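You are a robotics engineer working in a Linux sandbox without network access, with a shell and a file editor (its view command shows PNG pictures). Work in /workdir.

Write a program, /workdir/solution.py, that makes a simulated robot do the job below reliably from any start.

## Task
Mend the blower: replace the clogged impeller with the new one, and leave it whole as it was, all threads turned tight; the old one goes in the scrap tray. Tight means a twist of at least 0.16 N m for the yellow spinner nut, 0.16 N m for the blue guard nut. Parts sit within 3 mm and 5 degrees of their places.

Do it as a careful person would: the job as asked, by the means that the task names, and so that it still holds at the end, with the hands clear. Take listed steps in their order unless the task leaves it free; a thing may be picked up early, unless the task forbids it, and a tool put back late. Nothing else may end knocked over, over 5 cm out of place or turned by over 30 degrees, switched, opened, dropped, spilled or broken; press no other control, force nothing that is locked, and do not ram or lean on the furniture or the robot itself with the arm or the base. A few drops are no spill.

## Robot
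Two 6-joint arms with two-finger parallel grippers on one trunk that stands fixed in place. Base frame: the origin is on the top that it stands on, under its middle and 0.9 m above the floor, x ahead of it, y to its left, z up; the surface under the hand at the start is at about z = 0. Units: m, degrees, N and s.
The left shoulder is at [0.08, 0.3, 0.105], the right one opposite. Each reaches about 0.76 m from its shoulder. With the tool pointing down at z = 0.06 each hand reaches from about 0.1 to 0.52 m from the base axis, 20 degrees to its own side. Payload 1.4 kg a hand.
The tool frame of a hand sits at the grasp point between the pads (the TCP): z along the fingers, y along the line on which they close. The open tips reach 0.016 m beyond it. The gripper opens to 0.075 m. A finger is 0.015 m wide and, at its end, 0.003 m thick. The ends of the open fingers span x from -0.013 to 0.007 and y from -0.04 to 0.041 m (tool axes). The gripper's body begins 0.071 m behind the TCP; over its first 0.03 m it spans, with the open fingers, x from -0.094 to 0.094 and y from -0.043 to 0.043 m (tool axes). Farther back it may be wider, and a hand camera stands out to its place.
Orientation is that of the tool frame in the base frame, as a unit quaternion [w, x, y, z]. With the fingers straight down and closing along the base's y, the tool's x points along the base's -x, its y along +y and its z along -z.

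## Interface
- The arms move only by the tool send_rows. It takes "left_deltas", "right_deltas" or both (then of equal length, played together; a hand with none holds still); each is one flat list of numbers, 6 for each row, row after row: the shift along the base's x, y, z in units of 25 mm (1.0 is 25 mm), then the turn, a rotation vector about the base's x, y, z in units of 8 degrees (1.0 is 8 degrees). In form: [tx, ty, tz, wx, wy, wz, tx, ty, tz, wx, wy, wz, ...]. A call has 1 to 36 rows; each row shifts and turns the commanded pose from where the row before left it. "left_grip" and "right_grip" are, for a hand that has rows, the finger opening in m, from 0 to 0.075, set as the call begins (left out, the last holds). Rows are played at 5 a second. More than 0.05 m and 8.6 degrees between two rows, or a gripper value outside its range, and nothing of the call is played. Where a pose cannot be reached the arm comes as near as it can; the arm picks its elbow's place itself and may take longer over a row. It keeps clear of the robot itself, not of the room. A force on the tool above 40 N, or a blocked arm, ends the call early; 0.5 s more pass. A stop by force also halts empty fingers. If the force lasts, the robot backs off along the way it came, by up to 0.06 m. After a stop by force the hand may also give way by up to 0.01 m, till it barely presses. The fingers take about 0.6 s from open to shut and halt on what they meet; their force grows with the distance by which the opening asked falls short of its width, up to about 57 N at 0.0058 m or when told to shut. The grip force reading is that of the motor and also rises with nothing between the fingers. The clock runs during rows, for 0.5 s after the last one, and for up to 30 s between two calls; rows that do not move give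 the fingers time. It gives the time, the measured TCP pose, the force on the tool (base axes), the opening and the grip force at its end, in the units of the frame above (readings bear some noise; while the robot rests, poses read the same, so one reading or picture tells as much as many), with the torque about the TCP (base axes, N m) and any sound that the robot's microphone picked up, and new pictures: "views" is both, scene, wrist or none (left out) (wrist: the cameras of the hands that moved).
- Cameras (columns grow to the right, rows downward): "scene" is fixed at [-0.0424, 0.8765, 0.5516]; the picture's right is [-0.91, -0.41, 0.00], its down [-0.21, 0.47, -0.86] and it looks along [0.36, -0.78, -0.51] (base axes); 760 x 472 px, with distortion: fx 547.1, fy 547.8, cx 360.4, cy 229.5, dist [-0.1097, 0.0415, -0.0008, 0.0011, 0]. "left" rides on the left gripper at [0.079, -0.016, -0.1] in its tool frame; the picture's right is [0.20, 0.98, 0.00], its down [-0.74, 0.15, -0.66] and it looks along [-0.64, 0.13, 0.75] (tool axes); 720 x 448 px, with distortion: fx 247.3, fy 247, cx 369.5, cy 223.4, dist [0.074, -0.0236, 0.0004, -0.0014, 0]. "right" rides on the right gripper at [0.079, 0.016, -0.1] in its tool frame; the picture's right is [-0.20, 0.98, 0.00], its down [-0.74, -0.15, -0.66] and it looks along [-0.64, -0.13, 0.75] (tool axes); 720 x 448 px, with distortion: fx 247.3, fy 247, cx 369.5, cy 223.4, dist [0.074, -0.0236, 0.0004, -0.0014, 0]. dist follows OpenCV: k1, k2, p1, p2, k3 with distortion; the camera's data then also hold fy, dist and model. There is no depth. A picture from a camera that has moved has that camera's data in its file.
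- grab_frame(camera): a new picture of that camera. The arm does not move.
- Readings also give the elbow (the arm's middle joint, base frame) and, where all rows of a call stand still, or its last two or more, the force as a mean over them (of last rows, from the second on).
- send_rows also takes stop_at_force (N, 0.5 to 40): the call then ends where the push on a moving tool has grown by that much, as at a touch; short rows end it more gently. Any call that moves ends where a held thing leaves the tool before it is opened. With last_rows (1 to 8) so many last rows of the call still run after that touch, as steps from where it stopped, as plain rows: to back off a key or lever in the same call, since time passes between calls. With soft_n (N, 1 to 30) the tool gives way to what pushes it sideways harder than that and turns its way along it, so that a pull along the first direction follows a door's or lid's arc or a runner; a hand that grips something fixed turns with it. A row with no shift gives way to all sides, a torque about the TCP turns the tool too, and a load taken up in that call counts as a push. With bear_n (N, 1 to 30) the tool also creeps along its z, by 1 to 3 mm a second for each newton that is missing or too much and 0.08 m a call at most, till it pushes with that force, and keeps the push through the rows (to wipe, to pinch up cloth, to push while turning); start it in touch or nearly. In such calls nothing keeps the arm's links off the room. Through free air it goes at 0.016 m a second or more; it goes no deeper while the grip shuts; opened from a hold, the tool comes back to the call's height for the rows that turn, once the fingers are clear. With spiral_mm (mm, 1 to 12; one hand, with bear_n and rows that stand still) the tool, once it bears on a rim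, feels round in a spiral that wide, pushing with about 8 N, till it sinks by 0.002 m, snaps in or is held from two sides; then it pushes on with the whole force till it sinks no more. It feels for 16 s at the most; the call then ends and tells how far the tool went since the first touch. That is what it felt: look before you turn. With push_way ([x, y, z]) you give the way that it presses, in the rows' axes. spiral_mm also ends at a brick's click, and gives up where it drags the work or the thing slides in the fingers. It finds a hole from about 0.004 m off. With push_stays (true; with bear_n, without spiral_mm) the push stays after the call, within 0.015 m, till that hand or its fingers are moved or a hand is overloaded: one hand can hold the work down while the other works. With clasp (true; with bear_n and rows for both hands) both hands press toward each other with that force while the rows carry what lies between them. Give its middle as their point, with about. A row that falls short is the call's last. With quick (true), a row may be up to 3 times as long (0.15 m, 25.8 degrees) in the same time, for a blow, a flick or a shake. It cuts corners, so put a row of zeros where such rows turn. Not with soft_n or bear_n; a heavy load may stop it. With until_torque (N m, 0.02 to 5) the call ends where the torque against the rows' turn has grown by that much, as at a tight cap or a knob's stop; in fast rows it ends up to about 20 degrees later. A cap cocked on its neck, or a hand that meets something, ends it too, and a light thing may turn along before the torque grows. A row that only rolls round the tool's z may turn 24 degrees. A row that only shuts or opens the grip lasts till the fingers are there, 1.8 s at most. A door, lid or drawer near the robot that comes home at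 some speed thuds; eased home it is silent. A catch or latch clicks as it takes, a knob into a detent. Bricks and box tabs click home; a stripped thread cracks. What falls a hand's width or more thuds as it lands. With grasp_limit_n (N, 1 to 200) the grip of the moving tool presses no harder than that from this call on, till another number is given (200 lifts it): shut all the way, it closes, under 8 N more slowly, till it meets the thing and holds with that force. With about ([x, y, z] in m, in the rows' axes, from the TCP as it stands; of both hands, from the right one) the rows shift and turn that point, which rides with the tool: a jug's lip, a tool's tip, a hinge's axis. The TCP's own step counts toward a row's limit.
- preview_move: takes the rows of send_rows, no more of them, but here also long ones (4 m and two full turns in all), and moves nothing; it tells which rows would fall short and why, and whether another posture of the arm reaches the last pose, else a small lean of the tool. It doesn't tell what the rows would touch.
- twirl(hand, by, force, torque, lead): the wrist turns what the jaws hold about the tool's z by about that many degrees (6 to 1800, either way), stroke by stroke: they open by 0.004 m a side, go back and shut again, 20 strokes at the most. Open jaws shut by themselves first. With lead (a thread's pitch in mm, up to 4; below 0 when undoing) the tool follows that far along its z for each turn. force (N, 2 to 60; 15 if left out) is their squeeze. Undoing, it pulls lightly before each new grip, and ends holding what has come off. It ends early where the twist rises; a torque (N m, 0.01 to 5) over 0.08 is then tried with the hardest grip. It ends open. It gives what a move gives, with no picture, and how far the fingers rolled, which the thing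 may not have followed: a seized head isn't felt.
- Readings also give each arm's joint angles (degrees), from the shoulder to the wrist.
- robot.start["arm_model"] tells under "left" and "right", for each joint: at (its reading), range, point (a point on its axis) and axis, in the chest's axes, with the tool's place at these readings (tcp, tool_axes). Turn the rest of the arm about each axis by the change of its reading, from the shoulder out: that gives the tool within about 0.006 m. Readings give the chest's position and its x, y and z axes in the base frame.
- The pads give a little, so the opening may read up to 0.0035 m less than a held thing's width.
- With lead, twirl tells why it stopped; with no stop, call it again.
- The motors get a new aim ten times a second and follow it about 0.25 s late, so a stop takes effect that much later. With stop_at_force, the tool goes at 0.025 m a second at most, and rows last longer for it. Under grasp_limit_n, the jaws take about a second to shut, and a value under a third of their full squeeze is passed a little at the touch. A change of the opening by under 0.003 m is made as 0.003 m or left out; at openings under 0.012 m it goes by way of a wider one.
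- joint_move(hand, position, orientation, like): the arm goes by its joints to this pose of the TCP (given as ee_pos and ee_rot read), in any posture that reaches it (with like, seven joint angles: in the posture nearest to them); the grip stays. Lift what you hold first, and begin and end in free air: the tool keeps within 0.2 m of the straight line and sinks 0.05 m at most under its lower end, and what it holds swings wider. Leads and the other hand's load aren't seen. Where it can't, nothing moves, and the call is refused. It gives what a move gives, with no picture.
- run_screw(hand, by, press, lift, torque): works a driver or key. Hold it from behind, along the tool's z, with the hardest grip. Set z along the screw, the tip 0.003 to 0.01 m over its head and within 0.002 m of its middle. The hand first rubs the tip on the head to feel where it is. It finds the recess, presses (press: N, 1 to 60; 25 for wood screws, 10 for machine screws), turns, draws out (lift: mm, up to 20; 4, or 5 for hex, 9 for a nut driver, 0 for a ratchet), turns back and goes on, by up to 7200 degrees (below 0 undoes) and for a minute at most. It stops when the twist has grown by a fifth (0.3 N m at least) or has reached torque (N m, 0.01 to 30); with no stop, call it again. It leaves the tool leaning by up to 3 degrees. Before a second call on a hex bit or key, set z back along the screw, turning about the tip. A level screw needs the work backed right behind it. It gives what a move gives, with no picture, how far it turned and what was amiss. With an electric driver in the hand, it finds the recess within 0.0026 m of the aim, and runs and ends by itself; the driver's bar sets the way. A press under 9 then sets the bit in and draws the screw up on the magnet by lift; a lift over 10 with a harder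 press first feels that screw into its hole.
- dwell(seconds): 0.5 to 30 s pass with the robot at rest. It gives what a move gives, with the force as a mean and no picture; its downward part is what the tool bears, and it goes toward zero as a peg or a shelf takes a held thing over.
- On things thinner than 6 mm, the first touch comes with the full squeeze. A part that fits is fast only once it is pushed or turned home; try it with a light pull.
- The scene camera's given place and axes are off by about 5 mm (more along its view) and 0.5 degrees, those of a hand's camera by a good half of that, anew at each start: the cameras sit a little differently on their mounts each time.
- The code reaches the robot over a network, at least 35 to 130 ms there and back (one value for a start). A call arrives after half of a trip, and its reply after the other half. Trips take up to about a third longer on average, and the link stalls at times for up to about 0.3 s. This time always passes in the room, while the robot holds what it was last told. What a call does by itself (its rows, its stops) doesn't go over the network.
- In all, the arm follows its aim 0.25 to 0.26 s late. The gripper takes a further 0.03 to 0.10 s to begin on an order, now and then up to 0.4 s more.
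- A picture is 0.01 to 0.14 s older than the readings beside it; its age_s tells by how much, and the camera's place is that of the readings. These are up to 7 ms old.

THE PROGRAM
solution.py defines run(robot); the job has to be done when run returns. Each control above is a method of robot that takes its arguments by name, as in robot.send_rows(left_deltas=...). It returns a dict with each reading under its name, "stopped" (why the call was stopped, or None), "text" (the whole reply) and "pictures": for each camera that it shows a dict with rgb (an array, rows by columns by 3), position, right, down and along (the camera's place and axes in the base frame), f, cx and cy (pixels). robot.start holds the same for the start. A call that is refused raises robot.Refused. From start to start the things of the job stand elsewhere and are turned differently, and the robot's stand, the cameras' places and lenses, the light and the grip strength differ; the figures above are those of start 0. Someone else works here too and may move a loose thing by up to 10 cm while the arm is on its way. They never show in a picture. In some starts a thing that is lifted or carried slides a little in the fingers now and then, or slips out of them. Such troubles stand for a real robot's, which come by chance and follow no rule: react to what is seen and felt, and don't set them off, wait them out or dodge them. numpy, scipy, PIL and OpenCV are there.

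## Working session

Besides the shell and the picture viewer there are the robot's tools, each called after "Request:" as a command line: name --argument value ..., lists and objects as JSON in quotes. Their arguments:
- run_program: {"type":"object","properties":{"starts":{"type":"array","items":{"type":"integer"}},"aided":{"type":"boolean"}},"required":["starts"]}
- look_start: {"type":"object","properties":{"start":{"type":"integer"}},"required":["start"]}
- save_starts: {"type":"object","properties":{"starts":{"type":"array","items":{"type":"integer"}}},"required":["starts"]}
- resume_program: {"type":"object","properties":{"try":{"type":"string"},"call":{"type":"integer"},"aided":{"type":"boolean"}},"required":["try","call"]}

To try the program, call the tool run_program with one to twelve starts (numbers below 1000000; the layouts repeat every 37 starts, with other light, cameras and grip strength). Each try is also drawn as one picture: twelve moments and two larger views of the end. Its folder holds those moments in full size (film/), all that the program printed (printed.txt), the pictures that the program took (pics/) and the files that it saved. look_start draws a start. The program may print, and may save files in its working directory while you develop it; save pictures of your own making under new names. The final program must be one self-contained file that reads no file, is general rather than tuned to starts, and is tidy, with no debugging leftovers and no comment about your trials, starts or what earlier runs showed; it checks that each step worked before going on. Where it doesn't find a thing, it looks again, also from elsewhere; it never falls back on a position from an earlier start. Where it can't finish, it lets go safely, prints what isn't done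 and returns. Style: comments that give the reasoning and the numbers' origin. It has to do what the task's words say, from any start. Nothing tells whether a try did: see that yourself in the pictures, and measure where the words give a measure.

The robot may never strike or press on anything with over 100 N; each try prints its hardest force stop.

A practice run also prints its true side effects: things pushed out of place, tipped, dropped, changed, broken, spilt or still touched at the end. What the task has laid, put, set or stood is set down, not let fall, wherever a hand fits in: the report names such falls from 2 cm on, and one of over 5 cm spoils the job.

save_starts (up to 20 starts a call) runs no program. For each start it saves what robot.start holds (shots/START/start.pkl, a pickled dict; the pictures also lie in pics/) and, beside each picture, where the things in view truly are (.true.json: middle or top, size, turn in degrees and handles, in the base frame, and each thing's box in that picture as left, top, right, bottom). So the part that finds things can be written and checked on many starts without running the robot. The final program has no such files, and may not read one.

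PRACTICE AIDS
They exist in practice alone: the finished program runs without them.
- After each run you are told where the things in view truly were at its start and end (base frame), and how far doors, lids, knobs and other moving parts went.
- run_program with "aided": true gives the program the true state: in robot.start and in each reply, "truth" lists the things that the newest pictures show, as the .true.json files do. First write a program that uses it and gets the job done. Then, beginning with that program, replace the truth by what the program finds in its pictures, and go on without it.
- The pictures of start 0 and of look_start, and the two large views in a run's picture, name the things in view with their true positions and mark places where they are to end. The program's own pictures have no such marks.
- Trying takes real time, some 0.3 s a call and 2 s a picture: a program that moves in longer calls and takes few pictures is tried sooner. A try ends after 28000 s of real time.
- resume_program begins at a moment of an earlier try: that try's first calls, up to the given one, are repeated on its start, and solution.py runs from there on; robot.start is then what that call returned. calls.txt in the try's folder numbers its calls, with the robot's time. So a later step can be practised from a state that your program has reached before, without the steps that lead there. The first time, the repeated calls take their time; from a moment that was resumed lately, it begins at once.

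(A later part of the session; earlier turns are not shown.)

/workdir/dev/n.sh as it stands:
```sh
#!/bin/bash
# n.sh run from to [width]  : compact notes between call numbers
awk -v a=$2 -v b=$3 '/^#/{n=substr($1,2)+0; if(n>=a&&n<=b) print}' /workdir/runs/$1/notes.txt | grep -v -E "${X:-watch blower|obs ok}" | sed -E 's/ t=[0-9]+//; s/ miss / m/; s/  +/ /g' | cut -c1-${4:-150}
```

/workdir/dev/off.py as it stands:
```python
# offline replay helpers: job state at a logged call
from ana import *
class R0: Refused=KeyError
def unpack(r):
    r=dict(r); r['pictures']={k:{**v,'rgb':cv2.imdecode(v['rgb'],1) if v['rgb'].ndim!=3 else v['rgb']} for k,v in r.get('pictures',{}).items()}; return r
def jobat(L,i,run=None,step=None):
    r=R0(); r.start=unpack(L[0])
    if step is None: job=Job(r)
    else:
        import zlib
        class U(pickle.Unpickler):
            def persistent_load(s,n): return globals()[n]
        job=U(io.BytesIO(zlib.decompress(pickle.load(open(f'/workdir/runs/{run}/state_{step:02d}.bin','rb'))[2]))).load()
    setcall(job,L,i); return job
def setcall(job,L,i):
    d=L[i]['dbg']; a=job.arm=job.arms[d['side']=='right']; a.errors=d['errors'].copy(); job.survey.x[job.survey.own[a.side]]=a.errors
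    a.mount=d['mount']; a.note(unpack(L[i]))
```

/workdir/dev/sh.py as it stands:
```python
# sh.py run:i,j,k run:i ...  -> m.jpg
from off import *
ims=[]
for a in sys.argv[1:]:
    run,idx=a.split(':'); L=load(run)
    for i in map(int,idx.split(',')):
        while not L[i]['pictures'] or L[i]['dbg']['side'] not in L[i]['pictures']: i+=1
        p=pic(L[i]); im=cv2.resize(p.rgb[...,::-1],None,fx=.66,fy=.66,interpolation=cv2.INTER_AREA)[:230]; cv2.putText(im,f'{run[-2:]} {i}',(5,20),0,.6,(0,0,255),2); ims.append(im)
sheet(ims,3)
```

Request:
run_program --starts '[76,78,79,80,85,87,88,89,90,91,92,93]'

```text
start 76: the program ran to its end; ended at 1206 s after 630 calls; force stops 0; side effects: none; picture: runs/032_start76/film.png
truly, at the start (base frame, m): spare hood blower middle [0.31, -0.125, 0.064], turned -111.0 degrees; new impeller middle [0.152, 0.094, 0.026], turned -113.0 degrees; grey inlet guard middle [0.3, -0.121, 0.128], turned -111.0 degrees; yellow spinner nut middle [0.3, -0.121, 0.093], turned -111.0 degrees; blue guard nut middle [0.336, -0.03, 0.129], turned -111.0 degrees; blue guard nut middle [0.264, -0.212, 0.129], turned -111.0 degrees; clogged impeller middle [0.3, -0.121, 0.075], turned -111.0 degrees; scrap tray top [0.354, 0.166, 0.004], turned -74.0 degrees; scrap tray middle [0.354, 0.166, 0.015], turned -74.0 degrees; measuring jug middle [0.6, 0.26, 0.073], turned 110.0 degrees; dial middle [0.65, -0.35, 0.048], turned to 0.0 degrees (shut 0.0, open 355.0); washing-up liquid middle [0.63, -0.44, 0.113], turned -80.0 degrees; kitchen timer middle [0.65, -0.35, 0.017], turned -90.0 degrees; new grease filter middle [0.34, -0.593, 0.004], its own corners [[0.162, -0.333, 0.005], [0.162, -0.855, 0.005], [0.519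, -0.855, 0.005], [0.519, -0.332, 0.005]], 100% lying open; saucepan middle [0.585, -0.02, 0.067], turned -90.0 degrees; new carbon filter middle [0.328, -0.605, 0.002], its own corners [[0.149, -0.345, 0.002], [0.15, -0.867, 0.002], [0.507, -0.867, 0.002], [0.508, -0.344, 0.002]], 100% lying open
truly, at the end (base frame, m): spare hood blower middle [0.311, -0.125, 0.064], turned -111.0 degrees; new impeller middle [0.302, -0.121, 0.075], turned -172.0 degrees; grey inlet guard middle [0.301, -0.121, 0.128], turned -111.0 degrees; yellow spinner nut middle [0.302, -0.121, 0.093], turned -50.0 degrees; blue guard nut middle [0.336, -0.029, 0.129], turned -158.0 degrees; blue guard nut middle [0.267, -0.213, 0.129], turned -111.0 degrees; clogged impeller middle [0.358, 0.168, 0.03], turned -30.0 degrees; scrap tray top [0.354, 0.166, 0.004], turned -74.0 degrees; new carbon filter middle [0.328, -0.605, 0.002], its own corners [[0.149, -0.345, 0.002], [0.15, -0.867, 0.002], [0.507, -0.867, 0.002], [0.508, -0.344, 0.002]], 100% lying open; new grease filter middle [0.34, -0.593, 0.004], its own corners [[0.162, -0.333, 0.005], [0.162, -0.855, 0.005], [0.519, -0.855, 0.005], [0.519, -0.332, 0.005]], 100% lying open; teaspoon middle [0.0, -0.18, 0.007], turned -86.0 degrees
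truly, parts that move: dial turns from 0 (shut) to 355 (open) degrees: 0 at the start, 0 to 0 on the way, 0 at the end
Setback: there is no way to grip the yellow nut #276
Setback: there is no way to grip the yellow nut #309
ended at step 12 1205.8

start 78: the program ran to its end; ended at 628 s after 294 calls; force stops 0; side effects: none; picture: runs/032_start78/film.png
truly, at the start (base frame, m): spare hood blower middle [0.273, -0.119, 0.064], turned -87.0 degrees; new impeller middle [0.172, 0.172, 0.026], turned -178.0 degrees; grey inlet guard middle [0.262, -0.119, 0.128], turned -87.0 degrees; yellow spinner nut middle [0.262, -0.119, 0.093], turned -87.0 degrees; blue guard nut middle [0.258, -0.022, 0.129], turned -87.0 degrees; blue guard nut middle [0.267, -0.217, 0.129], turned -87.0 degrees; clogged impeller middle [0.262, -0.119, 0.075], turned -87.0 degrees; scrap tray top [0.389, 0.187, 0.004], turned -86.0 degrees; scrap tray middle [0.389, 0.187, 0.015], turned -86.0 degrees; measuring jug middle [0.6, 0.31, 0.073], turned 110.0 degrees; washing-up liquid middle [0.63, -0.39, 0.113], turned -80.0 degrees; dial middle [0.65, -0.3, 0.048], turned to 0.0 degrees (shut 0.0, open 355.0); kitchen timer middle [0.65, -0.3, 0.017], turned -90.0 degrees; new grease filter middle [0.34, -0.543, 0.004], its own corners [[0.162, -0.283, 0.005], [0.162, -0.805, 0.005], [0.519, -0.805, 0.005], [0.519, -0.282, 0.005]], 100% lying open; saucepan middle [0.585, 0.03, 0.067], turned -90.0 degrees; new carbon filter middle [0.328, -0.555, 0.002], its own corners [[0.149, -0.295, 0.002], [0.15, -0.817, 0.002], [0.507, -0.817, 0.002], [0.508, -0.294, 0.002]], 100% lying open
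truly, at the end (base frame, m): spare hood blower middle [0.273, -0.119, 0.064], turned -87.0 degrees; new impeller middle [0.262, -0.119, 0.075], turned 148.0 degrees; grey inlet guard middle [0.038, -0.575, 0.012], turned 137.0 degrees; yellow spinner nut middle [0.076, -0.036, 0.008], turned 79.0 degrees; blue guard nut middle [0.124, -0.014, 0.008], turned -129.0 degrees; blue guard nut middle [0.428, -0.225, 0.008], turned -80.0 degrees; clogged impeller middle [0.385, 0.192, 0.03], turned -31.0 degrees; scrap tray top [0.39, 0.187, 0.004], turned -86.0 degrees; new carbon filter middle [0.328, -0.555, 0.002], its own corners [[0.149, -0.295, 0.002], [0.15, -0.817, 0.002], [0.507, -0.817, 0.002], [0.508, -0.294, 0.002]], 100% lying open; new grease filter middle [0.34, -0.543, 0.004], its own corners [[0.162, -0.283, 0.005], [0.162, -0.805, 0.005], [0.519, -0.805, 0.005], [0.519, -0.282, 0.005]], 100% lying open
truly, parts that move: dial turns from 0 (shut) to 355 (open) degrees: 0 at the start, 0 to 0 on the way, 0 at the end
Setback: there is no way to grip the yellow nut #269
Setback: there is no way to grip the yellow nut #274
Setback: there is no way to grip the yellow nut #277
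Setback: there is no way to grip the yellow nut #282
Setback: there is no way to grip the yellow nut #285
Setback: there is no way to grip the yellow nut #288
Setback: there is no way to grip the yellow nut #291
NOT DONE screw the spinner nut on tight
ended at step 8 627.8

start 79: the program ran to its end; ended at 1089 s after 533 calls; force stops 0; side effects: none; picture: runs/032_start79/film.png
truly, at the start (base frame, m): spare hood blower middle [0.255, -0.093, 0.064], turned -109.0 degrees; new impeller middle [0.246, 0.205, 0.026], turned 18.0 degrees; grey inlet guard middle [0.245, -0.09, 0.128], turned -109.0 degrees; yellow spinner nut middle [0.245, -0.09, 0.093], turned -109.0 degrees; blue guard nut middle [0.277, 0.003, 0.129], turned -109.0 degrees; blue guard nut middle [0.214, -0.183, 0.129], turned -109.0 degrees; clogged impeller middle [0.245, -0.09, 0.075], turned -109.0 degrees; scrap tray top [0.431, 0.202, 0.004], turned -102.0 degrees; scrap tray middle [0.431, 0.202, 0.015], turned -102.0 degrees; measuring jug middle [0.65, 0.31, 0.073], turned 110.0 degrees; new grease filter middle [0.39, -0.543, 0.004], its own corners [[0.212, -0.283, 0.005], [0.212, -0.805, 0.005], [0.569, -0.805, 0.005], [0.569, -0.282, 0.005]], 100% lying open; new carbon filter middle [0.378, -0.555, 0.002], its own corners [[0.199, -0.295, 0.002], [0.2, -0.817, 0.002], [0.557, -0.817, 0.002], [0.558, -0.294, 0.002]], 100% lying open; washing-up liquid middle [0.68, -0.39, 0.113], turned -80.0 degrees; dial middle [0.7, -0.3, 0.048], turned to 0.0 degrees (shut 0.0, open 355.0); kitchen timer middle [0.7, -0.3, 0.017], turned -90.0 degrees; saucepan middle [0.635, 0.03, 0.067], turned -90.0 degrees
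truly, at the end (base frame, m): spare hood blower middle [0.258, -0.093, 0.064], turned -110.0 degrees; new impeller middle [0.248, -0.09, 0.075], turned -65.0 degrees; grey inlet guard middle [0.249, -0.09, 0.128], turned -110.0 degrees; yellow spinner nut middle [0.248, -0.09, 0.093], turned 92.0 degrees; blue guard nut middle [0.281, 0.002, 0.129], turned -27.0 degrees; blue guard nut middle [0.215, -0.182, 0.129], turned -146.0 degrees; clogged impeller middle [0.432, 0.186, 0.03], turned -59.0 degrees; scrap tray top [0.431, 0.202, 0.004], turned -102.0 degrees; new carbon filter middle [0.378, -0.555, 0.002], its own corners [[0.199, -0.295, 0.002], [0.2, -0.817, 0.002], [0.557, -0.817, 0.002], [0.558, -0.294, 0.002]], 100% lying open; new grease filter middle [0.39, -0.543, 0.004], its own corners [[0.212, -0.283, 0.005], [0.212, -0.805, 0.005], [0.569, -0.805, 0.005], [0.569, -0.282, 0.005]], 100% lying open; teaspoon middle [0.05, -0.13, 0.007], turned -86.0 degrees
truly, parts that move: dial turns from 0 (shut) to 355 (open) degrees: 0 at the start, 0 to 0 on the way, 0 at the end
ended at step 12 1088.8

start 80: the program ran to its end; ended at 1053 s after 512 calls; force stops 0; side effects: none; picture: runs/032_start80/film.png
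truly, at the start (base frame, m): spare hood blower middle [0.295, -0.117, 0.064], turned -83.0 degrees; new impeller middle [0.152, 0.16, 0.026], turned -113.0 degrees; grey inlet guard middle [0.285, -0.118, 0.128], turned -83.0 degrees; yellow spinner nut middle [0.285, -0.118, 0.093], turned -83.0 degrees; blue guard nut middle [0.273, -0.021, 0.129], turned -83.0 degrees; blue guard nut middle [0.297, -0.215, 0.129], turned -83.0 degrees; clogged impeller middle [0.285, -0.118, 0.075], turned -83.0 degrees; measuring jug middle [0.6, 0.31, 0.073], turned 110.0 degrees; scrap tray middle [0.354, 0.126, 0.015], turned -98.0 degrees; washing-up liquid middle [0.63, -0.39, 0.113], turned -80.0 degrees; dial middle [0.65, -0.3, 0.048], turned to 0.0 degrees (shut 0.0, open 355.0); kitchen timer middle [0.65, -0.3, 0.017], turned -90.0 degrees; new grease filter middle [0.34, -0.543, 0.004], its own corners [[0.162, -0.283, 0.005], [0.162, -0.805, 0.005], [0.519, -0.805, 0.005], [0.519, -0.282, 0.005]], 100% lying open; saucepan middle [0.585, 0.03, 0.067], turned -90.0 degrees; new carbon filter middle [0.328, -0.555, 0.002], its own corners [[0.149, -0.295, 0.002], [0.15, -0.817, 0.002], [0.507, -0.817, 0.002], [0.508, -0.294, 0.002]], 100% lying open; scrubbing brush middle [0.615, -0.51, 0.042], turned -95.0 degrees
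truly, at the end (base frame, m): spare hood blower middle [0.297, -0.117, 0.064], turned -84.0 degrees; new impeller middle [0.287, -0.118, 0.075], turned -155.0 degrees; grey inlet guard middle [0.287, -0.118, 0.128], turned -84.0 degrees; yellow spinner nut middle [0.287, -0.119, 0.093], turned 49.0 degrees; blue guard nut middle [0.276, -0.021, 0.129], turned -122.0 degrees; blue guard nut middle [0.298, -0.216, 0.129], turned -55.0 degrees; clogged impeller middle [0.356, 0.121, 0.03], turned -64.0 degrees; scrap tray top [0.354, 0.126, 0.004], turned -98.0 degrees; new carbon filter middle [0.328, -0.555, 0.002], its own corners [[0.149, -0.295, 0.002], [0.15, -0.817, 0.002], [0.507, -0.817, 0.002], [0.508, -0.294, 0.002]], 100% lying open; new grease filter middle [0.34, -0.543, 0.004], its own corners [[0.162, -0.283, 0.005], [0.162, -0.805, 0.005], [0.519, -0.805, 0.005], [0.519, -0.282, 0.005]], 100% lying open
truly, parts that move: dial turns from 0 (shut) to 355 (open) degrees: 0 at the start, 0 to 0 on the way, 0 at the end
ended at step 12 1052.5

start 85: the program ran to its end; ended at 1053 s after 536 calls; force stops 1, the hardest at 52 N; side effects: none; picture: runs/032_start85/film.png
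truly, at the start (base frame, m): spare hood blower middle [0.335, -0.101, 0.064], turned -48.0 degrees; new impeller middle [0.151, 0.14, 0.026], turned -127.0 degrees; grey inlet guard middle [0.328, -0.108, 0.128], turned -48.0 degrees; yellow spinner nut middle [0.328, -0.108, 0.093], turned -48.0 degrees; blue guard nut middle [0.262, -0.035, 0.129], turned -48.0 degrees; blue guard nut middle [0.393, -0.181, 0.129], turned -48.0 degrees; clogged impeller middle [0.328, -0.108, 0.075], turned -48.0 degrees; scrap tray top [0.364, 0.201, 0.004], turned -96.0 degrees; scrap tray middle [0.364, 0.201, 0.015], turned -96.0 degrees; measuring jug middle [0.6, 0.31, 0.073], turned 110.0 degrees; washing-up liquid middle [0.63, -0.39, 0.113], turned -80.0 degrees; dial middle [0.65, -0.3, 0.048], turned to 0.0 degrees (shut 0.0, open 355.0); kitchen timer middle [0.65, -0.3, 0.017], turned -90.0 degrees; new grease filter middle [0.34, -0.543, 0.004], its own corners [[0.162, -0.283, 0.005], [0.162, -0.805, 0.005], [0.519, -0.805, 0.005], [0.519, -0.282, 0.005]], 100% lying open; saucepan middle [0.585, 0.03, 0.067], turned -90.0 degrees; new carbon filter middle [0.328, -0.555, 0.002], its own corners [[0.149, -0.295, 0.002], [0.15, -0.817, 0.002], [0.507, -0.817, 0.002], [0.508, -0.294, 0.002]], 100% lying open
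truly, at the end (base frame, m): spare hood blower middle [0.336, -0.1, 0.064], turned -48.0 degrees; new impeller middle [0.329, -0.107, 0.075], turned -168.0 degrees; grey inlet guard middle [0.329, -0.107, 0.128], turned -48.0 degrees; yellow spinner nut middle [0.329, -0.107, 0.093], turned 85.0 degrees; blue guard nut middle [0.263, -0.035, 0.129], turned 12.0 degrees; blue guard nut middle [0.395, -0.18, 0.129], turned -84.0 degrees; clogged impeller middle [0.368, 0.196, 0.03], turned -22.0 degrees; scrap tray top [0.364, 0.201, 0.004], turned -96.0 degrees; new carbon filter middle [0.328, -0.555, 0.002], its own corners [[0.149, -0.295, 0.002], [0.15, -0.817, 0.002], [0.507, -0.817, 0.002], [0.508, -0.294, 0.002]], 100% lying open; new grease filter middle [0.34, -0.543, 0.004], its own corners [[0.162, -0.283, 0.005], [0.162, -0.805, 0.005], [0.519, -0.805, 0.005], [0.519, -0.282, 0.005]], 100% lying open
truly, parts that move: dial turns from 0 (shut) to 355 (open) degrees: 0 at the start, 0 to 0 on the way, 0 at the end
Setback: the guard did not come to rest where it should #136
ended at step 12 1052.9

start 87: the program ran to its end; ended at 1035 s after 527 calls; force stops 0; side effects: none; picture: runs/032_start87/film.png
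truly, at the start (base frame, m): spare hood blower middle [0.216, 0.116, 0.064], turned -107.0 degrees; new impeller middle [0.239, 0.38, 0.026], turned -171.0 degrees; grey inlet guard middle [0.206, 0.119, 0.128], turned -107.0 degrees; yellow spinner nut middle [0.206, 0.119, 0.093], turned -107.0 degrees; blue guard nut middle [0.236, 0.213, 0.129], turned -107.0 degrees; blue guard nut middle [0.177, 0.026, 0.129], turned -107.0 degrees; clogged impeller middle [0.206, 0.119, 0.075], turned -107.0 degrees; scrap tray top [0.414, 0.467, 0.004], turned -82.0 degrees; new grease filter middle [0.39, -0.293, 0.004], its own corners [[0.212, -0.033, 0.005], [0.212, -0.555, 0.005], [0.569, -0.555, 0.005], [0.569, -0.032, 0.005]], 100% lying open; new carbon filter middle [0.378, -0.305, 0.002], its own corners [[0.199, -0.045, 0.002], [0.2, -0.567, 0.002], [0.557, -0.567, 0.002], [0.558, -0.044, 0.002]], 100% lying open; scrap tray middle [0.414, 0.467, 0.015], turned -82.0 degrees; saucepan middle [0.635, 0.28, 0.067], turned -90.0 degrees; scrubbing brush middle [0.665, -0.26, 0.042], turned -95.0 degrees; sponge middle [0.655, -0.393, 0.016]; washing-up liquid middle [0.68, -0.14, 0.113], turned -80.0 degrees; measuring jug middle [0.65, 0.56, 0.073], turned 110.0 degrees
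truly, at the end (base frame, m): spare hood blower middle [0.221, 0.122, 0.064], turned -110.0 degrees; new impeller middle [0.212, 0.126, 0.075], turned 59.0 degrees; grey inlet guard middle [0.211, 0.125, 0.128], turned -111.0 degrees; yellow spinner nut middle [0.211, 0.125, 0.093], turned 85.0 degrees; blue guard nut middle [0.245, 0.217, 0.129], turned 37.0 degrees; blue guard nut middle [0.177, 0.034, 0.129], turned -75.0 degrees; clogged impeller middle [0.41, 0.467, 0.03], turned -39.0 degrees; scrap tray top [0.414, 0.467, 0.004], turned -82.0 degrees; top drawer unit drawer middle [0.157, -0.477, -0.122], slid to 0.0 (shut 0.0, open 0.475); scrap tray middle [0.414, 0.467, 0.015], turned -82.0 degrees; new carbon filter middle [0.378, -0.305, 0.002], its own corners [[0.199, -0.045, 0.002], [0.2, -0.567, 0.002], [0.557, -0.567, 0.002], [0.558, -0.044, 0.002]], 100% lying open; new grease filter middle [0.39, -0.293, 0.004], its own corners [[0.212, -0.033, 0.005], [0.212, -0.555, 0.005], [0.569, -0.555, 0.005], [0.569, -0.032, 0.005]], 100% lying open
truly, parts that move: top drawer unit drawer slides from 0 (shut) to 475 (open) mm: 0 at the start, 0 to 0 on the way, 0 at the end; dial turns from 0 (shut) to 355 (open) degrees: 0 at the start, 0 to 0 on the way, 0 at the end
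Setback: the new impeller left the fingers #225
ended at step 12 1034.6

start 88: the program ran to its end; ended at 994 s after 499 calls; force stops 0; side effects: none; picture: runs/032_start88/film.png
truly, at the start (base frame, m): spare hood blower middle [0.23, 0.127, 0.064], turned -23.0 degrees; new impeller middle [0.183, 0.444, 0.026], turned 165.0 degrees; grey inlet guard middle [0.226, 0.117, 0.128], turned -23.0 degrees; yellow spinner nut middle [0.226, 0.117, 0.093], turned -23.0 degrees; blue guard nut middle [0.135, 0.155, 0.129], turned -23.0 degrees; blue guard nut middle [0.316, 0.08, 0.129], turned -23.0 degrees; clogged impeller middle [0.226, 0.117, 0.075], turned -23.0 degrees; scrap tray top [0.397, 0.457, 0.004], turned -22.0 degrees; new grease filter middle [0.39, -0.293, 0.004], its own corners [[0.212, -0.033, 0.005], [0.212, -0.555, 0.005], [0.569, -0.555, 0.005], [0.569, -0.032, 0.005]], 100% lying open; new carbon filter middle [0.378, -0.305, 0.002], its own corners [[0.199, -0.045, 0.002], [0.2, -0.567, 0.002], [0.557, -0.567, 0.002], [0.558, -0.044, 0.002]], 100% lying open; scrap tray middle [0.397, 0.457, 0.015], turned -22.0 degrees; saucepan middle [0.635, 0.28, 0.067], turned -90.0 degrees; scrubbing brush middle [0.665, -0.26, 0.042], turned -95.0 degrees; sponge middle [0.655, -0.393, 0.016]; washing-up liquid middle [0.68, -0.14, 0.113], turned -80.0 degrees; measuring jug middle [0.65, 0.56, 0.073], turned 110.0 degrees
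truly, at the end (base frame, m): spare hood blower middle [0.23, 0.13, 0.064], turned -24.0 degrees; new impeller middle [0.226, 0.121, 0.075], turned 4.0 degrees; grey inlet guard middle [0.226, 0.121, 0.128], turned -24.0 degrees; blue guard nut middle [0.136, 0.16, 0.129], turned -41.0 degrees; blue guard nut middle [0.315, 0.082, 0.129], turned -54.0 degrees; clogged impeller middle [0.395, 0.457, 0.03], turned 70.0 degrees; scrap tray top [0.397, 0.457, 0.004], turned -22.0 degrees; top drawer unit drawer middle [0.157, -0.477, -0.122], slid to 0.0 (shut 0.0, open 0.475); scrap tray middle [0.397, 0.457, 0.015], turned -22.0 degrees; new carbon filter middle [0.378, -0.305, 0.002], its own corners [[0.199, -0.045, 0.002], [0.2, -0.567, 0.002], [0.557, -0.567, 0.002], [0.558, -0.044, 0.002]], 100% lying open; new grease filter middle [0.39, -0.293, 0.004], its own corners [[0.212, -0.033, 0.005], [0.212, -0.555, 0.005], [0.569, -0.555, 0.005], [0.569, -0.032, 0.005]], 100% lying open
truly, parts that move: top drawer unit drawer slides from 0 (shut) to 475 (open) mm: 0 at the start, 0 to 0 on the way, 0 at the end; dial turns from 0 (shut) to 355 (open) degrees: 0 at the start, 0 to 0 on the way, 0 at the end
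ended at step 12 993.5

start 89: the program ran to its end; ended at 399 s after 197 calls; force stops 0; side effects: none; picture: runs/032_start89/film.png
truly, at the start (base frame, m): spare hood blower middle [0.255, -0.157, 0.064], turned -96.0 degrees; new impeller middle [0.183, 0.065, 0.026], turned 34.0 degrees; grey inlet guard middle [0.245, -0.156, 0.128], turned -96.0 degrees; yellow spinner nut middle [0.245, -0.156, 0.093], turned -96.0 degrees; blue guard nut middle [0.255, -0.058, 0.129], turned -96.0 degrees; blue guard nut middle [0.234, -0.253, 0.129], turned -96.0 degrees; clogged impeller middle [0.245, -0.156, 0.075], turned -96.0 degrees; scrap tray top [0.383, 0.107, 0.004], turned -76.0 degrees; measuring jug middle [0.6, 0.26, 0.073], turned 110.0 degrees; scrap tray middle [0.383, 0.107, 0.015], turned -76.0 degrees; dial middle [0.65, -0.35, 0.048], turned to 0.0 degrees (shut 0.0, open 355.0); washing-up liquid middle [0.63, -0.44, 0.113], turned -80.0 degrees; kitchen timer middle [0.65, -0.35, 0.017], turned -90.0 degrees; new grease filter middle [0.34, -0.593, 0.004], its own corners [[0.162, -0.333, 0.005], [0.162, -0.855, 0.005], [0.519, -0.855, 0.005], [0.519, -0.332, 0.005]], 100% lying open; saucepan middle [0.585, -0.02, 0.067], turned -90.0 degrees; new carbon filter middle [0.328, -0.605, 0.002], its own corners [[0.149, -0.345, 0.002], [0.15, -0.867, 0.002], [0.507, -0.867, 0.002], [0.508, -0.344, 0.002]], 100% lying open
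truly, at the end (base frame, m): spare hood blower middle [0.256, -0.157, 0.064], turned -96.0 degrees; new impeller middle [0.183, 0.065, 0.026], turned 34.0 degrees; grey inlet guard middle [-0.009, -0.692, 0.012], turned 140.0 degrees; yellow spinner nut middle [0.246, -0.156, 0.093], turned -96.0 degrees; blue guard nut middle [0.117, -0.026, 0.008], turned -146.0 degrees; blue guard nut middle [0.392, -0.273, 0.008], turned -81.0 degrees; clogged impeller middle [0.246, -0.156, 0.075], turned -96.0 degrees; scrap tray top [0.383, 0.107, 0.004], turned -76.0 degrees; new carbon filter middle [0.328, -0.605, 0.002], its own corners [[0.149, -0.345, 0.002], [0.15, -0.867, 0.002], [0.507, -0.867, 0.002], [0.508, -0.344, 0.002]], 100% lying open; new grease filter middle [0.34, -0.593, 0.004], its own corners [[0.162, -0.333, 0.005], [0.162, -0.855, 0.005], [0.519, -0.855, 0.005], [0.519, -0.332, 0.005]], 100% lying open; teaspoon middle [0.0, -0.18, 0.007], turned -86.0 degrees
truly, parts that move: dial turns from 0 (shut) to 355 (open) degrees: 0 at the start, 0 to 0 on the way, 0 at the end
Setback: the guard did not come to rest where it should #133
Setback: the guard did not come to rest where it should #139
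Setback: the guard did not come to rest where it should #144
Setback: there is no room on the counter for the guard #145
Setback: there is no room on the counter for the guard #146
Setback: there is no room on the counter for the guard #147
Setback: there is no room on the counter for the guard #148
NOT DONE take off the guard
Setback: there is no room on the counter for the guard #149
ended at step 4 398.6

start 90: the program ran to its end; ended at 1067 s after 559 calls; force stops 0; side effects: none; picture: runs/032_start90/film.png
truly, at the start (base frame, m): spare hood blower middle [0.213, -0.097, 0.064], turned -88.0 degrees; new impeller middle [0.158, 0.112, 0.026], turned -57.0 degrees; grey inlet guard middle [0.203, -0.097, 0.128], turned -88.0 degrees; yellow spinner nut middle [0.203, -0.097, 0.093], turned -88.0 degrees; blue guard nut middle [0.199, 0.001, 0.129], turned -88.0 degrees; blue guard nut middle [0.206, -0.195, 0.129], turned -88.0 degrees; clogged impeller middle [0.203, -0.097, 0.075], turned -88.0 degrees; scrap tray top [0.383, 0.164, 0.004], turned -84.0 degrees; scrap tray middle [0.383, 0.164, 0.015], turned -84.0 degrees; measuring jug middle [0.6, 0.31, 0.073], turned 110.0 degrees; washing-up liquid middle [0.63, -0.39, 0.113], turned -80.0 degrees; dial middle [0.65, -0.3, 0.048], turned to 0.0 degrees (shut 0.0, open 355.0); kitchen timer middle [0.65, -0.3, 0.017], turned -90.0 degrees; new grease filter middle [0.34, -0.543, 0.004], its own corners [[0.162, -0.283, 0.005], [0.162, -0.805, 0.005], [0.519, -0.805, 0.005], [0.519, -0.282, 0.005]], 100% lying open; saucepan middle [0.585, 0.03, 0.067], turned -90.0 degrees; new carbon filter middle [0.328, -0.555, 0.002], its own corners [[0.149, -0.295, 0.002], [0.15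, -0.817, 0.002], [0.507, -0.817, 0.002], [0.508, -0.294, 0.002]], 100% lying open
truly, at the end (base frame, m): spare hood blower middle [0.215, -0.096, 0.064], turned -89.0 degrees; new impeller middle [0.204, -0.096, 0.075], turned -179.0 degrees; grey inlet guard middle [0.205, -0.096, 0.128], turned -89.0 degrees; yellow spinner nut middle [0.204, -0.096, 0.093], turned 17.0 degrees; blue guard nut middle [0.202, 0.002, 0.129], turned -79.0 degrees; blue guard nut middle [0.207, -0.194, 0.129], turned -3.0 degrees; clogged impeller middle [0.381, 0.169, 0.03], turned -20.0 degrees; scrap tray top [0.383, 0.164, 0.004], turned -84.0 degrees; new carbon filter middle [0.328, -0.555, 0.002], its own corners [[0.149, -0.295, 0.002], [0.15, -0.817, 0.002], [0.507, -0.817, 0.002], [0.508, -0.294, 0.002]], 100% lying open; new grease filter middle [0.34, -0.543, 0.004], its own corners [[0.162, -0.283, 0.005], [0.162, -0.805, 0.005], [0.519, -0.805, 0.005], [0.519, -0.282, 0.005]], 100% lying open
truly, parts that move: dial turns from 0 (shut) to 355 (open) degrees: 0 at the start, 0 to 0 on the way, 0 at the end
ended at step 12 1067.2

start 91: the program ran to its end; ended at 1126 s after 552 calls; force stops 0; side effects: none; picture: runs/032_start91/film.png
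truly, at the start (base frame, m): spare hood blower middle [0.261, -0.095, 0.064], turned -119.0 degrees; new impeller middle [0.131, 0.147, 0.026], turned -43.0 degrees; grey inlet guard middle [0.252, -0.09, 0.128], turned -119.0 degrees; yellow spinner nut middle [0.252, -0.09, 0.093], turned -119.0 degrees; blue guard nut middle [0.3, -0.004, 0.129], turned -119.0 degrees; blue guard nut middle [0.204, -0.175, 0.129], turned -119.0 degrees; clogged impeller middle [0.252, -0.09, 0.075], turned -119.0 degrees; scrap tray top [0.342, 0.191, 0.004], turned -90.0 degrees; scrap tray middle [0.342, 0.191, 0.015], turned -90.0 degrees; measuring jug middle [0.6, 0.31, 0.073], turned 110.0 degrees; washing-up liquid middle [0.63, -0.39, 0.113], turned -80.0 degrees; dial middle [0.65, -0.3, 0.048], turned to 0.0 degrees (shut 0.0, open 355.0); kitchen timer middle [0.65, -0.3, 0.017], turned -90.0 degrees; new grease filter middle [0.34, -0.543, 0.004], its own corners [[0.162, -0.283, 0.005], [0.162, -0.805, 0.005], [0.519, -0.805, 0.005], [0.519, -0.282, 0.005]], 100% lying open; saucepan middle [0.585, 0.03, 0.067], turned -90.0 degrees; new carbon filter middle [0.328, -0.555, 0.002], its own corners [[0.149, -0.295, 0.002], [0.15, -0.817, 0.002], [0.507, -0.817, 0.002], [0.508, -0.294, 0.002]], 100% lying open
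truly, at the end (base frame, m): spare hood blower middle [0.26, -0.096, 0.064], turned -120.0 degrees; new impeller middle [0.252, -0.091, 0.075], turned -117.0 degrees; grey inlet guard middle [0.252, -0.091, 0.128], turned -120.0 degrees; yellow spinner nut middle [0.252, -0.091, 0.093], turned -164.0 degrees; blue guard nut middle [0.301, -0.006, 0.129], turned -163.0 degrees; blue guard nut middle [0.202, -0.176, 0.129], turned -72.0 degrees; clogged impeller middle [0.347, 0.193, 0.03], turned -25.0 degrees; scrap tray top [0.342, 0.191, 0.004], turned -90.0 degrees; new carbon filter middle [0.328, -0.555, 0.002], its own corners [[0.149, -0.295, 0.002], [0.15, -0.817, 0.002], [0.507, -0.817, 0.002], [0.508, -0.294, 0.002]], 100% lying open; new grease filter middle [0.34, -0.543, 0.004], its own corners [[0.162, -0.283, 0.005], [0.162, -0.805, 0.005], [0.519, -0.805, 0.005], [0.519, -0.282, 0.005]], 100% lying open; top drawer unit drawer middle [0.107, -0.727, -0.122], slid to 0.0 (shut 0.0, open 0.475)
truly, parts that move: dial turns from 0 (shut) to 355 (open) degrees: 0 at the start, 0 to 0 on the way, 0 at the end; top drawer unit drawer slides from 0 (shut) to 475 (open) mm: 0 at the start, 0 to 0 on the way, 0 at the end; second drawer unit drawer slides from 0 (shut) to 475 (open) mm: 0 at the start, 0 to 0 on the way, 0 at the end; third drawer unit drawer slides from 0 (shut) to 475 (open) mm: 0 at the start, 0 to 0 on the way, 0 at the end
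Setback: there is no way to grip the blue nut #443
ended at step 12 1125.7

start 92: the program ran to its end; ended at 987 s after 492 calls; force stops 1, the hardest at 52 N; side effects: none; picture: runs/032_start92/film.png
truly, at the start (base frame, m): spare hood blower middle [0.298, 0.208, 0.064], turned -63.0 degrees; new impeller middle [0.157, 0.515, 0.026], turned 116.0 degrees; grey inlet guard middle [0.289, 0.203, 0.128], turned -63.0 degrees; yellow spinner nut middle [0.288, 0.203, 0.093], turned -63.0 degrees; blue guard nut middle [0.244, 0.291, 0.129], turned -63.0 degrees; blue guard nut middle [0.333, 0.116, 0.129], turned -63.0 degrees; clogged impeller middle [0.288, 0.203, 0.075], turned -63.0 degrees; scrap tray top [0.359, 0.508, 0.004], turned -89.0 degrees; new grease filter middle [0.34, -0.243, 0.004], its own corners [[0.162, 0.017, 0.005], [0.162, -0.505, 0.005], [0.519, -0.505, 0.005], [0.519, 0.018, 0.005]], 100% lying open; new carbon filter middle [0.328, -0.255, 0.002], its own corners [[0.149, 0.005, 0.002], [0.15, -0.517, 0.002], [0.507, -0.517, 0.002], [0.508, 0.006, 0.002]], 100% lying open; saucepan middle [0.585, 0.33, 0.067], turned -90.0 degrees; sponge middle [0.605, -0.343, 0.016]; scrap tray middle [0.359, 0.508, 0.015], turned -89.0 degrees; scrubbing brush middle [0.615, -0.21, 0.042], turned -95.0 degrees; washing-up liquid middle [0.63, -0.09, 0.113], turned -80.0 degrees; measuring jug middle [0.6, 0.61, 0.073], turned 110.0 degrees
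truly, at the end (base frame, m): spare hood blower middle [0.297, 0.209, 0.064], turned -63.0 degrees; new impeller middle [0.288, 0.205, 0.075], turned 26.0 degrees; grey inlet guard middle [0.288, 0.205, 0.128], turned -63.0 degrees; yellow spinner nut middle [0.288, 0.205, 0.093], turned -97.0 degrees; blue guard nut middle [0.244, 0.292, 0.129], turned 44.0 degrees; blue guard nut middle [0.332, 0.117, 0.129], turned 141.0 degrees; clogged impeller middle [0.358, 0.509, 0.03], turned -2.0 degrees; scrap tray middle [0.359, 0.508, 0.015], turned -89.0 degrees; new carbon filter middle [0.328, -0.255, 0.002], its own corners [[0.149, 0.005, 0.002], [0.15, -0.517, 0.002], [0.507, -0.517, 0.002], [0.508, 0.006, 0.002]], 100% lying open; new grease filter middle [0.34, -0.243, 0.004], its own corners [[0.162, 0.017, 0.005], [0.162, -0.505, 0.005], [0.519, -0.505, 0.005], [0.519, 0.018, 0.005]], 100% lying open
truly, parts that move: dial turns from 0 (shut) to 355 (open) degrees: 0 at the start, 0 to 0 on the way, 0 at the end
Setback: the yellow nut did not come to rest where it should #178
ended at step 12 987.3

start 93: the program ran to its end; ended at 1146 s after 593 calls; force stops 0; side effects: none; picture: runs/032_start93/film.png
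truly, at the start (base frame, m): spare hood blower middle [0.229, -0.076, 0.064], turned -87.0 degrees; new impeller middle [0.157, 0.163, 0.026], turned 87.0 degrees; grey inlet guard middle [0.219, -0.077, 0.128], turned -87.0 degrees; yellow spinner nut middle [0.219, -0.077, 0.093], turned -87.0 degrees; blue guard nut middle [0.214, 0.021, 0.129], turned -87.0 degrees; blue guard nut middle [0.224, -0.175, 0.129], turned -87.0 degrees; clogged impeller middle [0.219, -0.077, 0.075], turned -87.0 degrees; scrap tray top [0.341, 0.228, 0.004], turned -62.0 degrees; scrap tray middle [0.341, 0.228, 0.015], turned -62.0 degrees; measuring jug middle [0.6, 0.31, 0.073], turned 110.0 degrees; washing-up liquid middle [0.63, -0.39, 0.113], turned -80.0 degrees; dial middle [0.65, -0.3, 0.048], turned to 0.0 degrees (shut 0.0, open 355.0); kitchen timer middle [0.65, -0.3, 0.017], turned -90.0 degrees; new grease filter middle [0.34, -0.543, 0.004], its own corners [[0.162, -0.283, 0.005], [0.162, -0.805, 0.005], [0.519, -0.805, 0.005], [0.519, -0.282, 0.005]], 100% lying open; saucepan middle [0.585, 0.03, 0.067], turned -90.0 degrees; new carbon filter middle [0.328, -0.555, 0.002], its own corners [[0.149, -0.295, 0.002], [0.15, -0.817, 0.002], [0.507, -0.817, 0.002], [0.508, -0.294, 0.002]], 100% lying open
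truly, at the end (base frame, m): spare hood blower middle [0.23, -0.078, 0.064], turned -87.0 degrees; new impeller middle [0.219, -0.078, 0.075], turned 64.0 degrees; grey inlet guard middle [0.22, -0.079, 0.128], turned -87.0 degrees; yellow spinner nut middle [0.219, -0.078, 0.093], turned 111.0 degrees; blue guard nut middle [0.214, 0.019, 0.129], turned -146.0 degrees; blue guard nut middle [0.225, -0.176, 0.129], turned -155.0 degrees; clogged impeller middle [0.343, 0.225, 0.03], turned -11.0 degrees; scrap tray top [0.341, 0.228, 0.004], turned -62.0 degrees; new carbon filter middle [0.326, -0.564, 0.002], its own corners [[0.147, -0.304, 0.002], [0.148, -0.826, 0.002], [0.505, -0.826, 0.002], [0.505, -0.303, 0.002]], 100% lying open; new grease filter middle [0.338, -0.552, 0.004], its own corners [[0.159, -0.292, 0.005], [0.161, -0.814, 0.005], [0.517, -0.814, 0.005], [0.516, -0.291, 0.005]], 100% lying open; top drawer unit drawer middle [0.107, -0.727, -0.122], slid to 0.0 (shut 0.0, open 0.475)
truly, parts that move: dial turns from 0 (shut) to 355 (open) degrees: 0 at the start, 0 to 0 on the way, 0 at the end; top drawer unit drawer slides from 0 (shut) to 475 (open) mm: 0 at the start, 0 to 0 on the way, 0 at the end; second drawer unit drawer slides from 0 (shut) to 475 (open) mm: 0 at the start, 0 to 0 on the way, 0 at the end; third drawer unit drawer slides from 0 (shut) to 475 (open) mm: 0 at the start, 0 to 0 on the way, 0 at the end
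Setback: there is no way to grip the blue nut #414
ended at step 12 1146.2
```

```bash
cd /workdir/dev; echo 89; X='settle<|obs' ./n.sh 032_start89 128 146 200 | cut -c1-190 | grep -v "held"; echo 85; X='settle<|obs' ./n.sh 032_start85 130 140 230 | grep -v held; echo 92;  X='settle<|obs' ./n.sh 032_start92 173 181 230 | grep -v held; python3 sh.py 032_start89:130,131,136,137,141 032_start85:133,134 032_start92:175,176
```

```text
89
#128 travel<free_spot r [251.6 -152.7 200.8] y38 l15 m[3.0 0.7 0.8 -0.1 0.1 -0.2] F [-1.6 -0.6 -2.2] Mz -0.05 w26.5 
#129 travel<free_spot r [35.5 -584.6 200.5] y-95 l15 m[-0.1 -0.7 0.5 0.0 -0.5 -0.0] F [0.3 -0.7 0.1] Mz -0.05 w26.5 P 
#130 travel<park r [34.7 -583.5 58.4] y-95 l5 m[-0.9 0.4 1.2 -0.2 -0.0 0.1] F [-0.9 -0.8 -1.3] Mz 0.02 w26.5 P 
#131 put_down<park r [34.8 -584.2 30.9] y-95 l5 m[-1.2 0.1 3.8 -0.2 -0.1 0.2] F [0.7 1.3 6.0] Mz 0.03 w26.5 
#132 lower<put_down r [34.9 -584.0 29.2] y-95 l5 m[-1.0 0.3 4.1 -0.1 0.2 0.1] F [1.3 0.9 5.8] Mz 0.03 w26.9 
#133 lower<put_down r [33.9 -583.7 27.8] y-95 l5 m[-2.5 0.7 4.7 -0.2 0.6 0.2] F [0.4 -1.7 11.1] Mz -0.01 w26.9 
#133 !!!!! SETBACK the guard did not come to rest where it should | put_down<park<take_guard<attempt
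#134 back_off<<module> r [34.4 -584.0 200.1] y-95 l15 m[0.5 -0.3 0.1 -0.0 -0.2 -0.0] F [0.9 3.0 -3.3] Mz -0.03 w26.9 
#135 travel<free_spot r [-16.4 -485.8 200.1] y-93 l17 m[1.7 -0.5 0.1 0.0 -0.1 0.0] F [-0.5 -1.0 1.4] Mz 0.01 w26.9 P 
#136 travel<park r [-18.3 -485.7 57.9] y-93 l5 m[-0.2 -0.4 0.7 -0.1 -0.2 -0.2] F [1.5 1.6 -2.3] Mz -0.04 w26.9 P 
#137 put_down<park r [-18.6 -484.4 29.7] y-92 l2 m[-0.5 1.1 2.6 -0.6 -0.2 0.1] F [0.0 0.2 5.4] Mz 0.07 w26.9 
#138 lower<put_down r [-19.0 -483.9 28.2] y-92 l2 m[-0.9 1.5 3.0 -0.3 0.1 0.1] F [2.1 0.2 8.6] Mz 0.09 w26.9 
#139 lower<put_down r [-19.3 -484.3 27.0] y-92 l2 m[-1.5 1.7 3.9 0.1 0.2 0.1] F [3.6 -0.4 11.3] Mz 0.10 w26.9 
#139 !!!!! SETBACK the guard did not come to rest where it should | put_down<park<take_guard<attempt
#140 back_off<<module> r [-19.2 -484.7 199.6] y-93 l16 m[0.0 -0.5 -0.4 0.0 -0.4 -0.1] F [-0.4 -0.3 -1.9] Mz -0.02 w26.9 
#141 travel<free_spot r [-9.3 -701.6 201.0] y-81 l21 m[-0.0 -0.1 1.0 0.2 -0.0 0.0] F [0.3 1.0 -2.5] Mz 0.02 w26.9 P 
#142 travel<park r [-10.1 -701.4 56.5] y-80 l2 m[-0.9 0.0 -0.6 -0.2 -0.1 -0.1] F [0.8 2.0 -2.1] Mz -0.02 w26.9 P 
#143 put_down<park r [-11.5 -701.7 33.8] y-79 l1 m[-2.1 -0.2 6.7 -0.8 0.9 -0.0] F [3.9 3.3 12.3] Mz 0.18 w26.9 
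#144 lower<put_down r [-11.9 -701.8 33.2] y-79 l1 m[-2.5 -0.3 8.1 -0.6 1.1 -0.0] F [3.2 -3.0 14.4] Mz 0.16 w26.9 
#144 !!!!! SETBACK the guard did not come to rest where it should | put_down<park<take_guard<attempt
#145 back_off<<module> r [-11.7 -702.0 199.3] y-80 l22 m[0.2 -0.2 -0.7 0.1 -0.5 0.3] F [-0.1 1.6 -1.5] Mz 0.01 w26.9 
#145 !!!!! SETBACK there is no room on the counter for the guard | free_spot<park<take_guard<attempt
#146 back_off<<module> r [-11.7 -702.0 200.3] y-80 l21 m[-0.1 0.0 0.3 0.1 -0.1 0.0] F [0.8 1.1 -2.3] Mz -0.02 w26.9 
#146 !!!!! SETBACK there is no room on the counter for the guard | free_spot<park<take_guard<attempt
85
#130 lift<pick r [329.5 -108.3 152.1] y36 l10 m[0.0 0.1 -0.9 -0.0 -0.1 0.1] F [-1.8 -1.9 -1.5] Mz 0.02 w26.6 
#131 lift<pick r [329.1 -108.3 152.5] y36 l10 m[-0.4 0.2 -0.5 -0.1 -0.2 0.1] F [-1.0 -0.9 -1.9] Mz -0.01 w26.6 P 
#132 travel<free_spot r [329.3 -108.7 198.9] y36 l15 m[0.1 -0.4 -1.1 0.0 0.1 0.0] F [-2.6 -1.9 -4.2] Mz 0.00 w26.6 
#133 travel<free_spot r [108.7 -90.6 198.2] y57 l14 m[0.1 -0.2 -1.8 -0.1 -0.0 -0.1] F [0.4 -0.6 -1.3] Mz 0.01 w26.6 P 
#134 travel<park r [107.3 -90.4 60.7] y57 l10 m[-1.3 -0.0 3.6 0.2 0.1 -0.2] F [6.0 -1.8 14.2] Mz -0.10 w27.0 P 
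#135 put_down<park r [106.4 -89.5 42.5] y56 l10 m[-2.3 0.8 16.0 1.3 1.8 0.0] F [4.0 -2.3 15.9] Mz -0.12 w29.5 stopped in row 3 (right hand): the force on the tool passed its limit at 52 N (the readings are from after the stop); th
#136 lower<put_down r [106.7 -89.5 42.7] y56 l10 m[0.3 -0.0 2.2 -0.1 0.1 0.0] F [2.2 -1.5 15.9] Mz -0.02 w29.5 
#136 !!!!! SETBACK the guard did not come to rest where it should | put_down<park<take_guard<attempt
#137 back_off<<module> r [107.4 -92.3 197.4] y57 l14 m[0.7 -2.8 -2.6 -0.6 0.0 0.1] F [0.3 -0.4 -0.7] Mz -0.01 w27.0 
#138 travel<free_spot r [37.2 -505.4 197.6] y-77 l17 m[1.8 -1.0 -2.4 0.8 0.7 -0.2] F [0.7 -0.2 -0.4] Mz -0.03 w26.3 P 
#139 travel<park r [35.4 -506.9 55.3] y-77 l9 m[0.0 -2.6 -1.3 0.6 0.4 -0.2] F [-0.4 0.0 0.0] Mz -0.01 w26.3 P 
#140 put_down<park r [36.0 -507.5 27.0] y-79 l6 m[0.3 -2.3 -2.3 0.5 0.9 0.3] F [-0.1 2.0 -0.6] Mz -0.01 w26.3 
92
#173 unscrew<take_off l [289.4 205.9 119.3] y-23 l0 m[-0.3 1.7 -1.2 -0.1 -0.1 0.2] F [0.3 1.0 -0.1] Mz -0.03 w23.1 P 
#174 travel<free_spot l [289.1 206.6 199.2] y-23 l15 m[-0.3 0.7 -0.8 -0.0 0.3 -0.1] F [2.4 -0.5 1.0] Mz -0.02 w23.1 
#175 travel<free_spot l [447.2 361.5 199.5] y9 l19 m[-2.9 1.1 -0.5 0.2 0.2 0.1] F [-1.6 -1.2 -1.1] Mz 0.02 w23.1 P 
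#176 travel<park l [446.9 363.4 63.2] y9 l1 m[-3.2 2.9 9.8 1.2 -0.1 0.4] F [-3.6 -2.7 18.6] Mz -0.11 w23.1 P 
#177 put_down<park l [443.5 365.0 59.6] y9 l3 m[-6.2 4.8 35.5 2.7 -0.3 0.1] F [-5.6 -3.3 9.5] Mz -0.13 w23.1 stopped in row 2 (left hand): the force on the tool passed its limit at 52 N (the readings are from after the stop); the 
#178 lower<put_down l [443.5 364.8 59.3] y9 l2 m[0.0 -0.2 1.7 -0.1 -0.0 -0.0] F [-0.3 -0.7 15.4] Mz -0.07 w23.1 
#178 !!!!! SETBACK the yellow nut did not come to rest where it should | put_down<park<take_off<<lambda><attempt
#179 back_off<<module> l [446.5 364.4 191.9] y9 l18 m[3.0 -0.4 -8.1 -0.6 0.4 -0.1] F [-0.3 -0.5 -0.8] Mz 0.00 w23.1 
#180 travel<free_spot l [323.2 360.5 201.1] y-6 l15 m[-0.6 0.3 1.1 -0.1 -0.2 0.1] F [1.4 0.0 1.0] Mz 0.04 w23.1 P 
#181 travel<park l [323.4 360.6 56.4] y-7 l0 m[-0.4 0.4 2.3 -0.1 -0.3 0.1] F [0.3 -0.4 0.8] Mz 0.01 w23.1 P 
```

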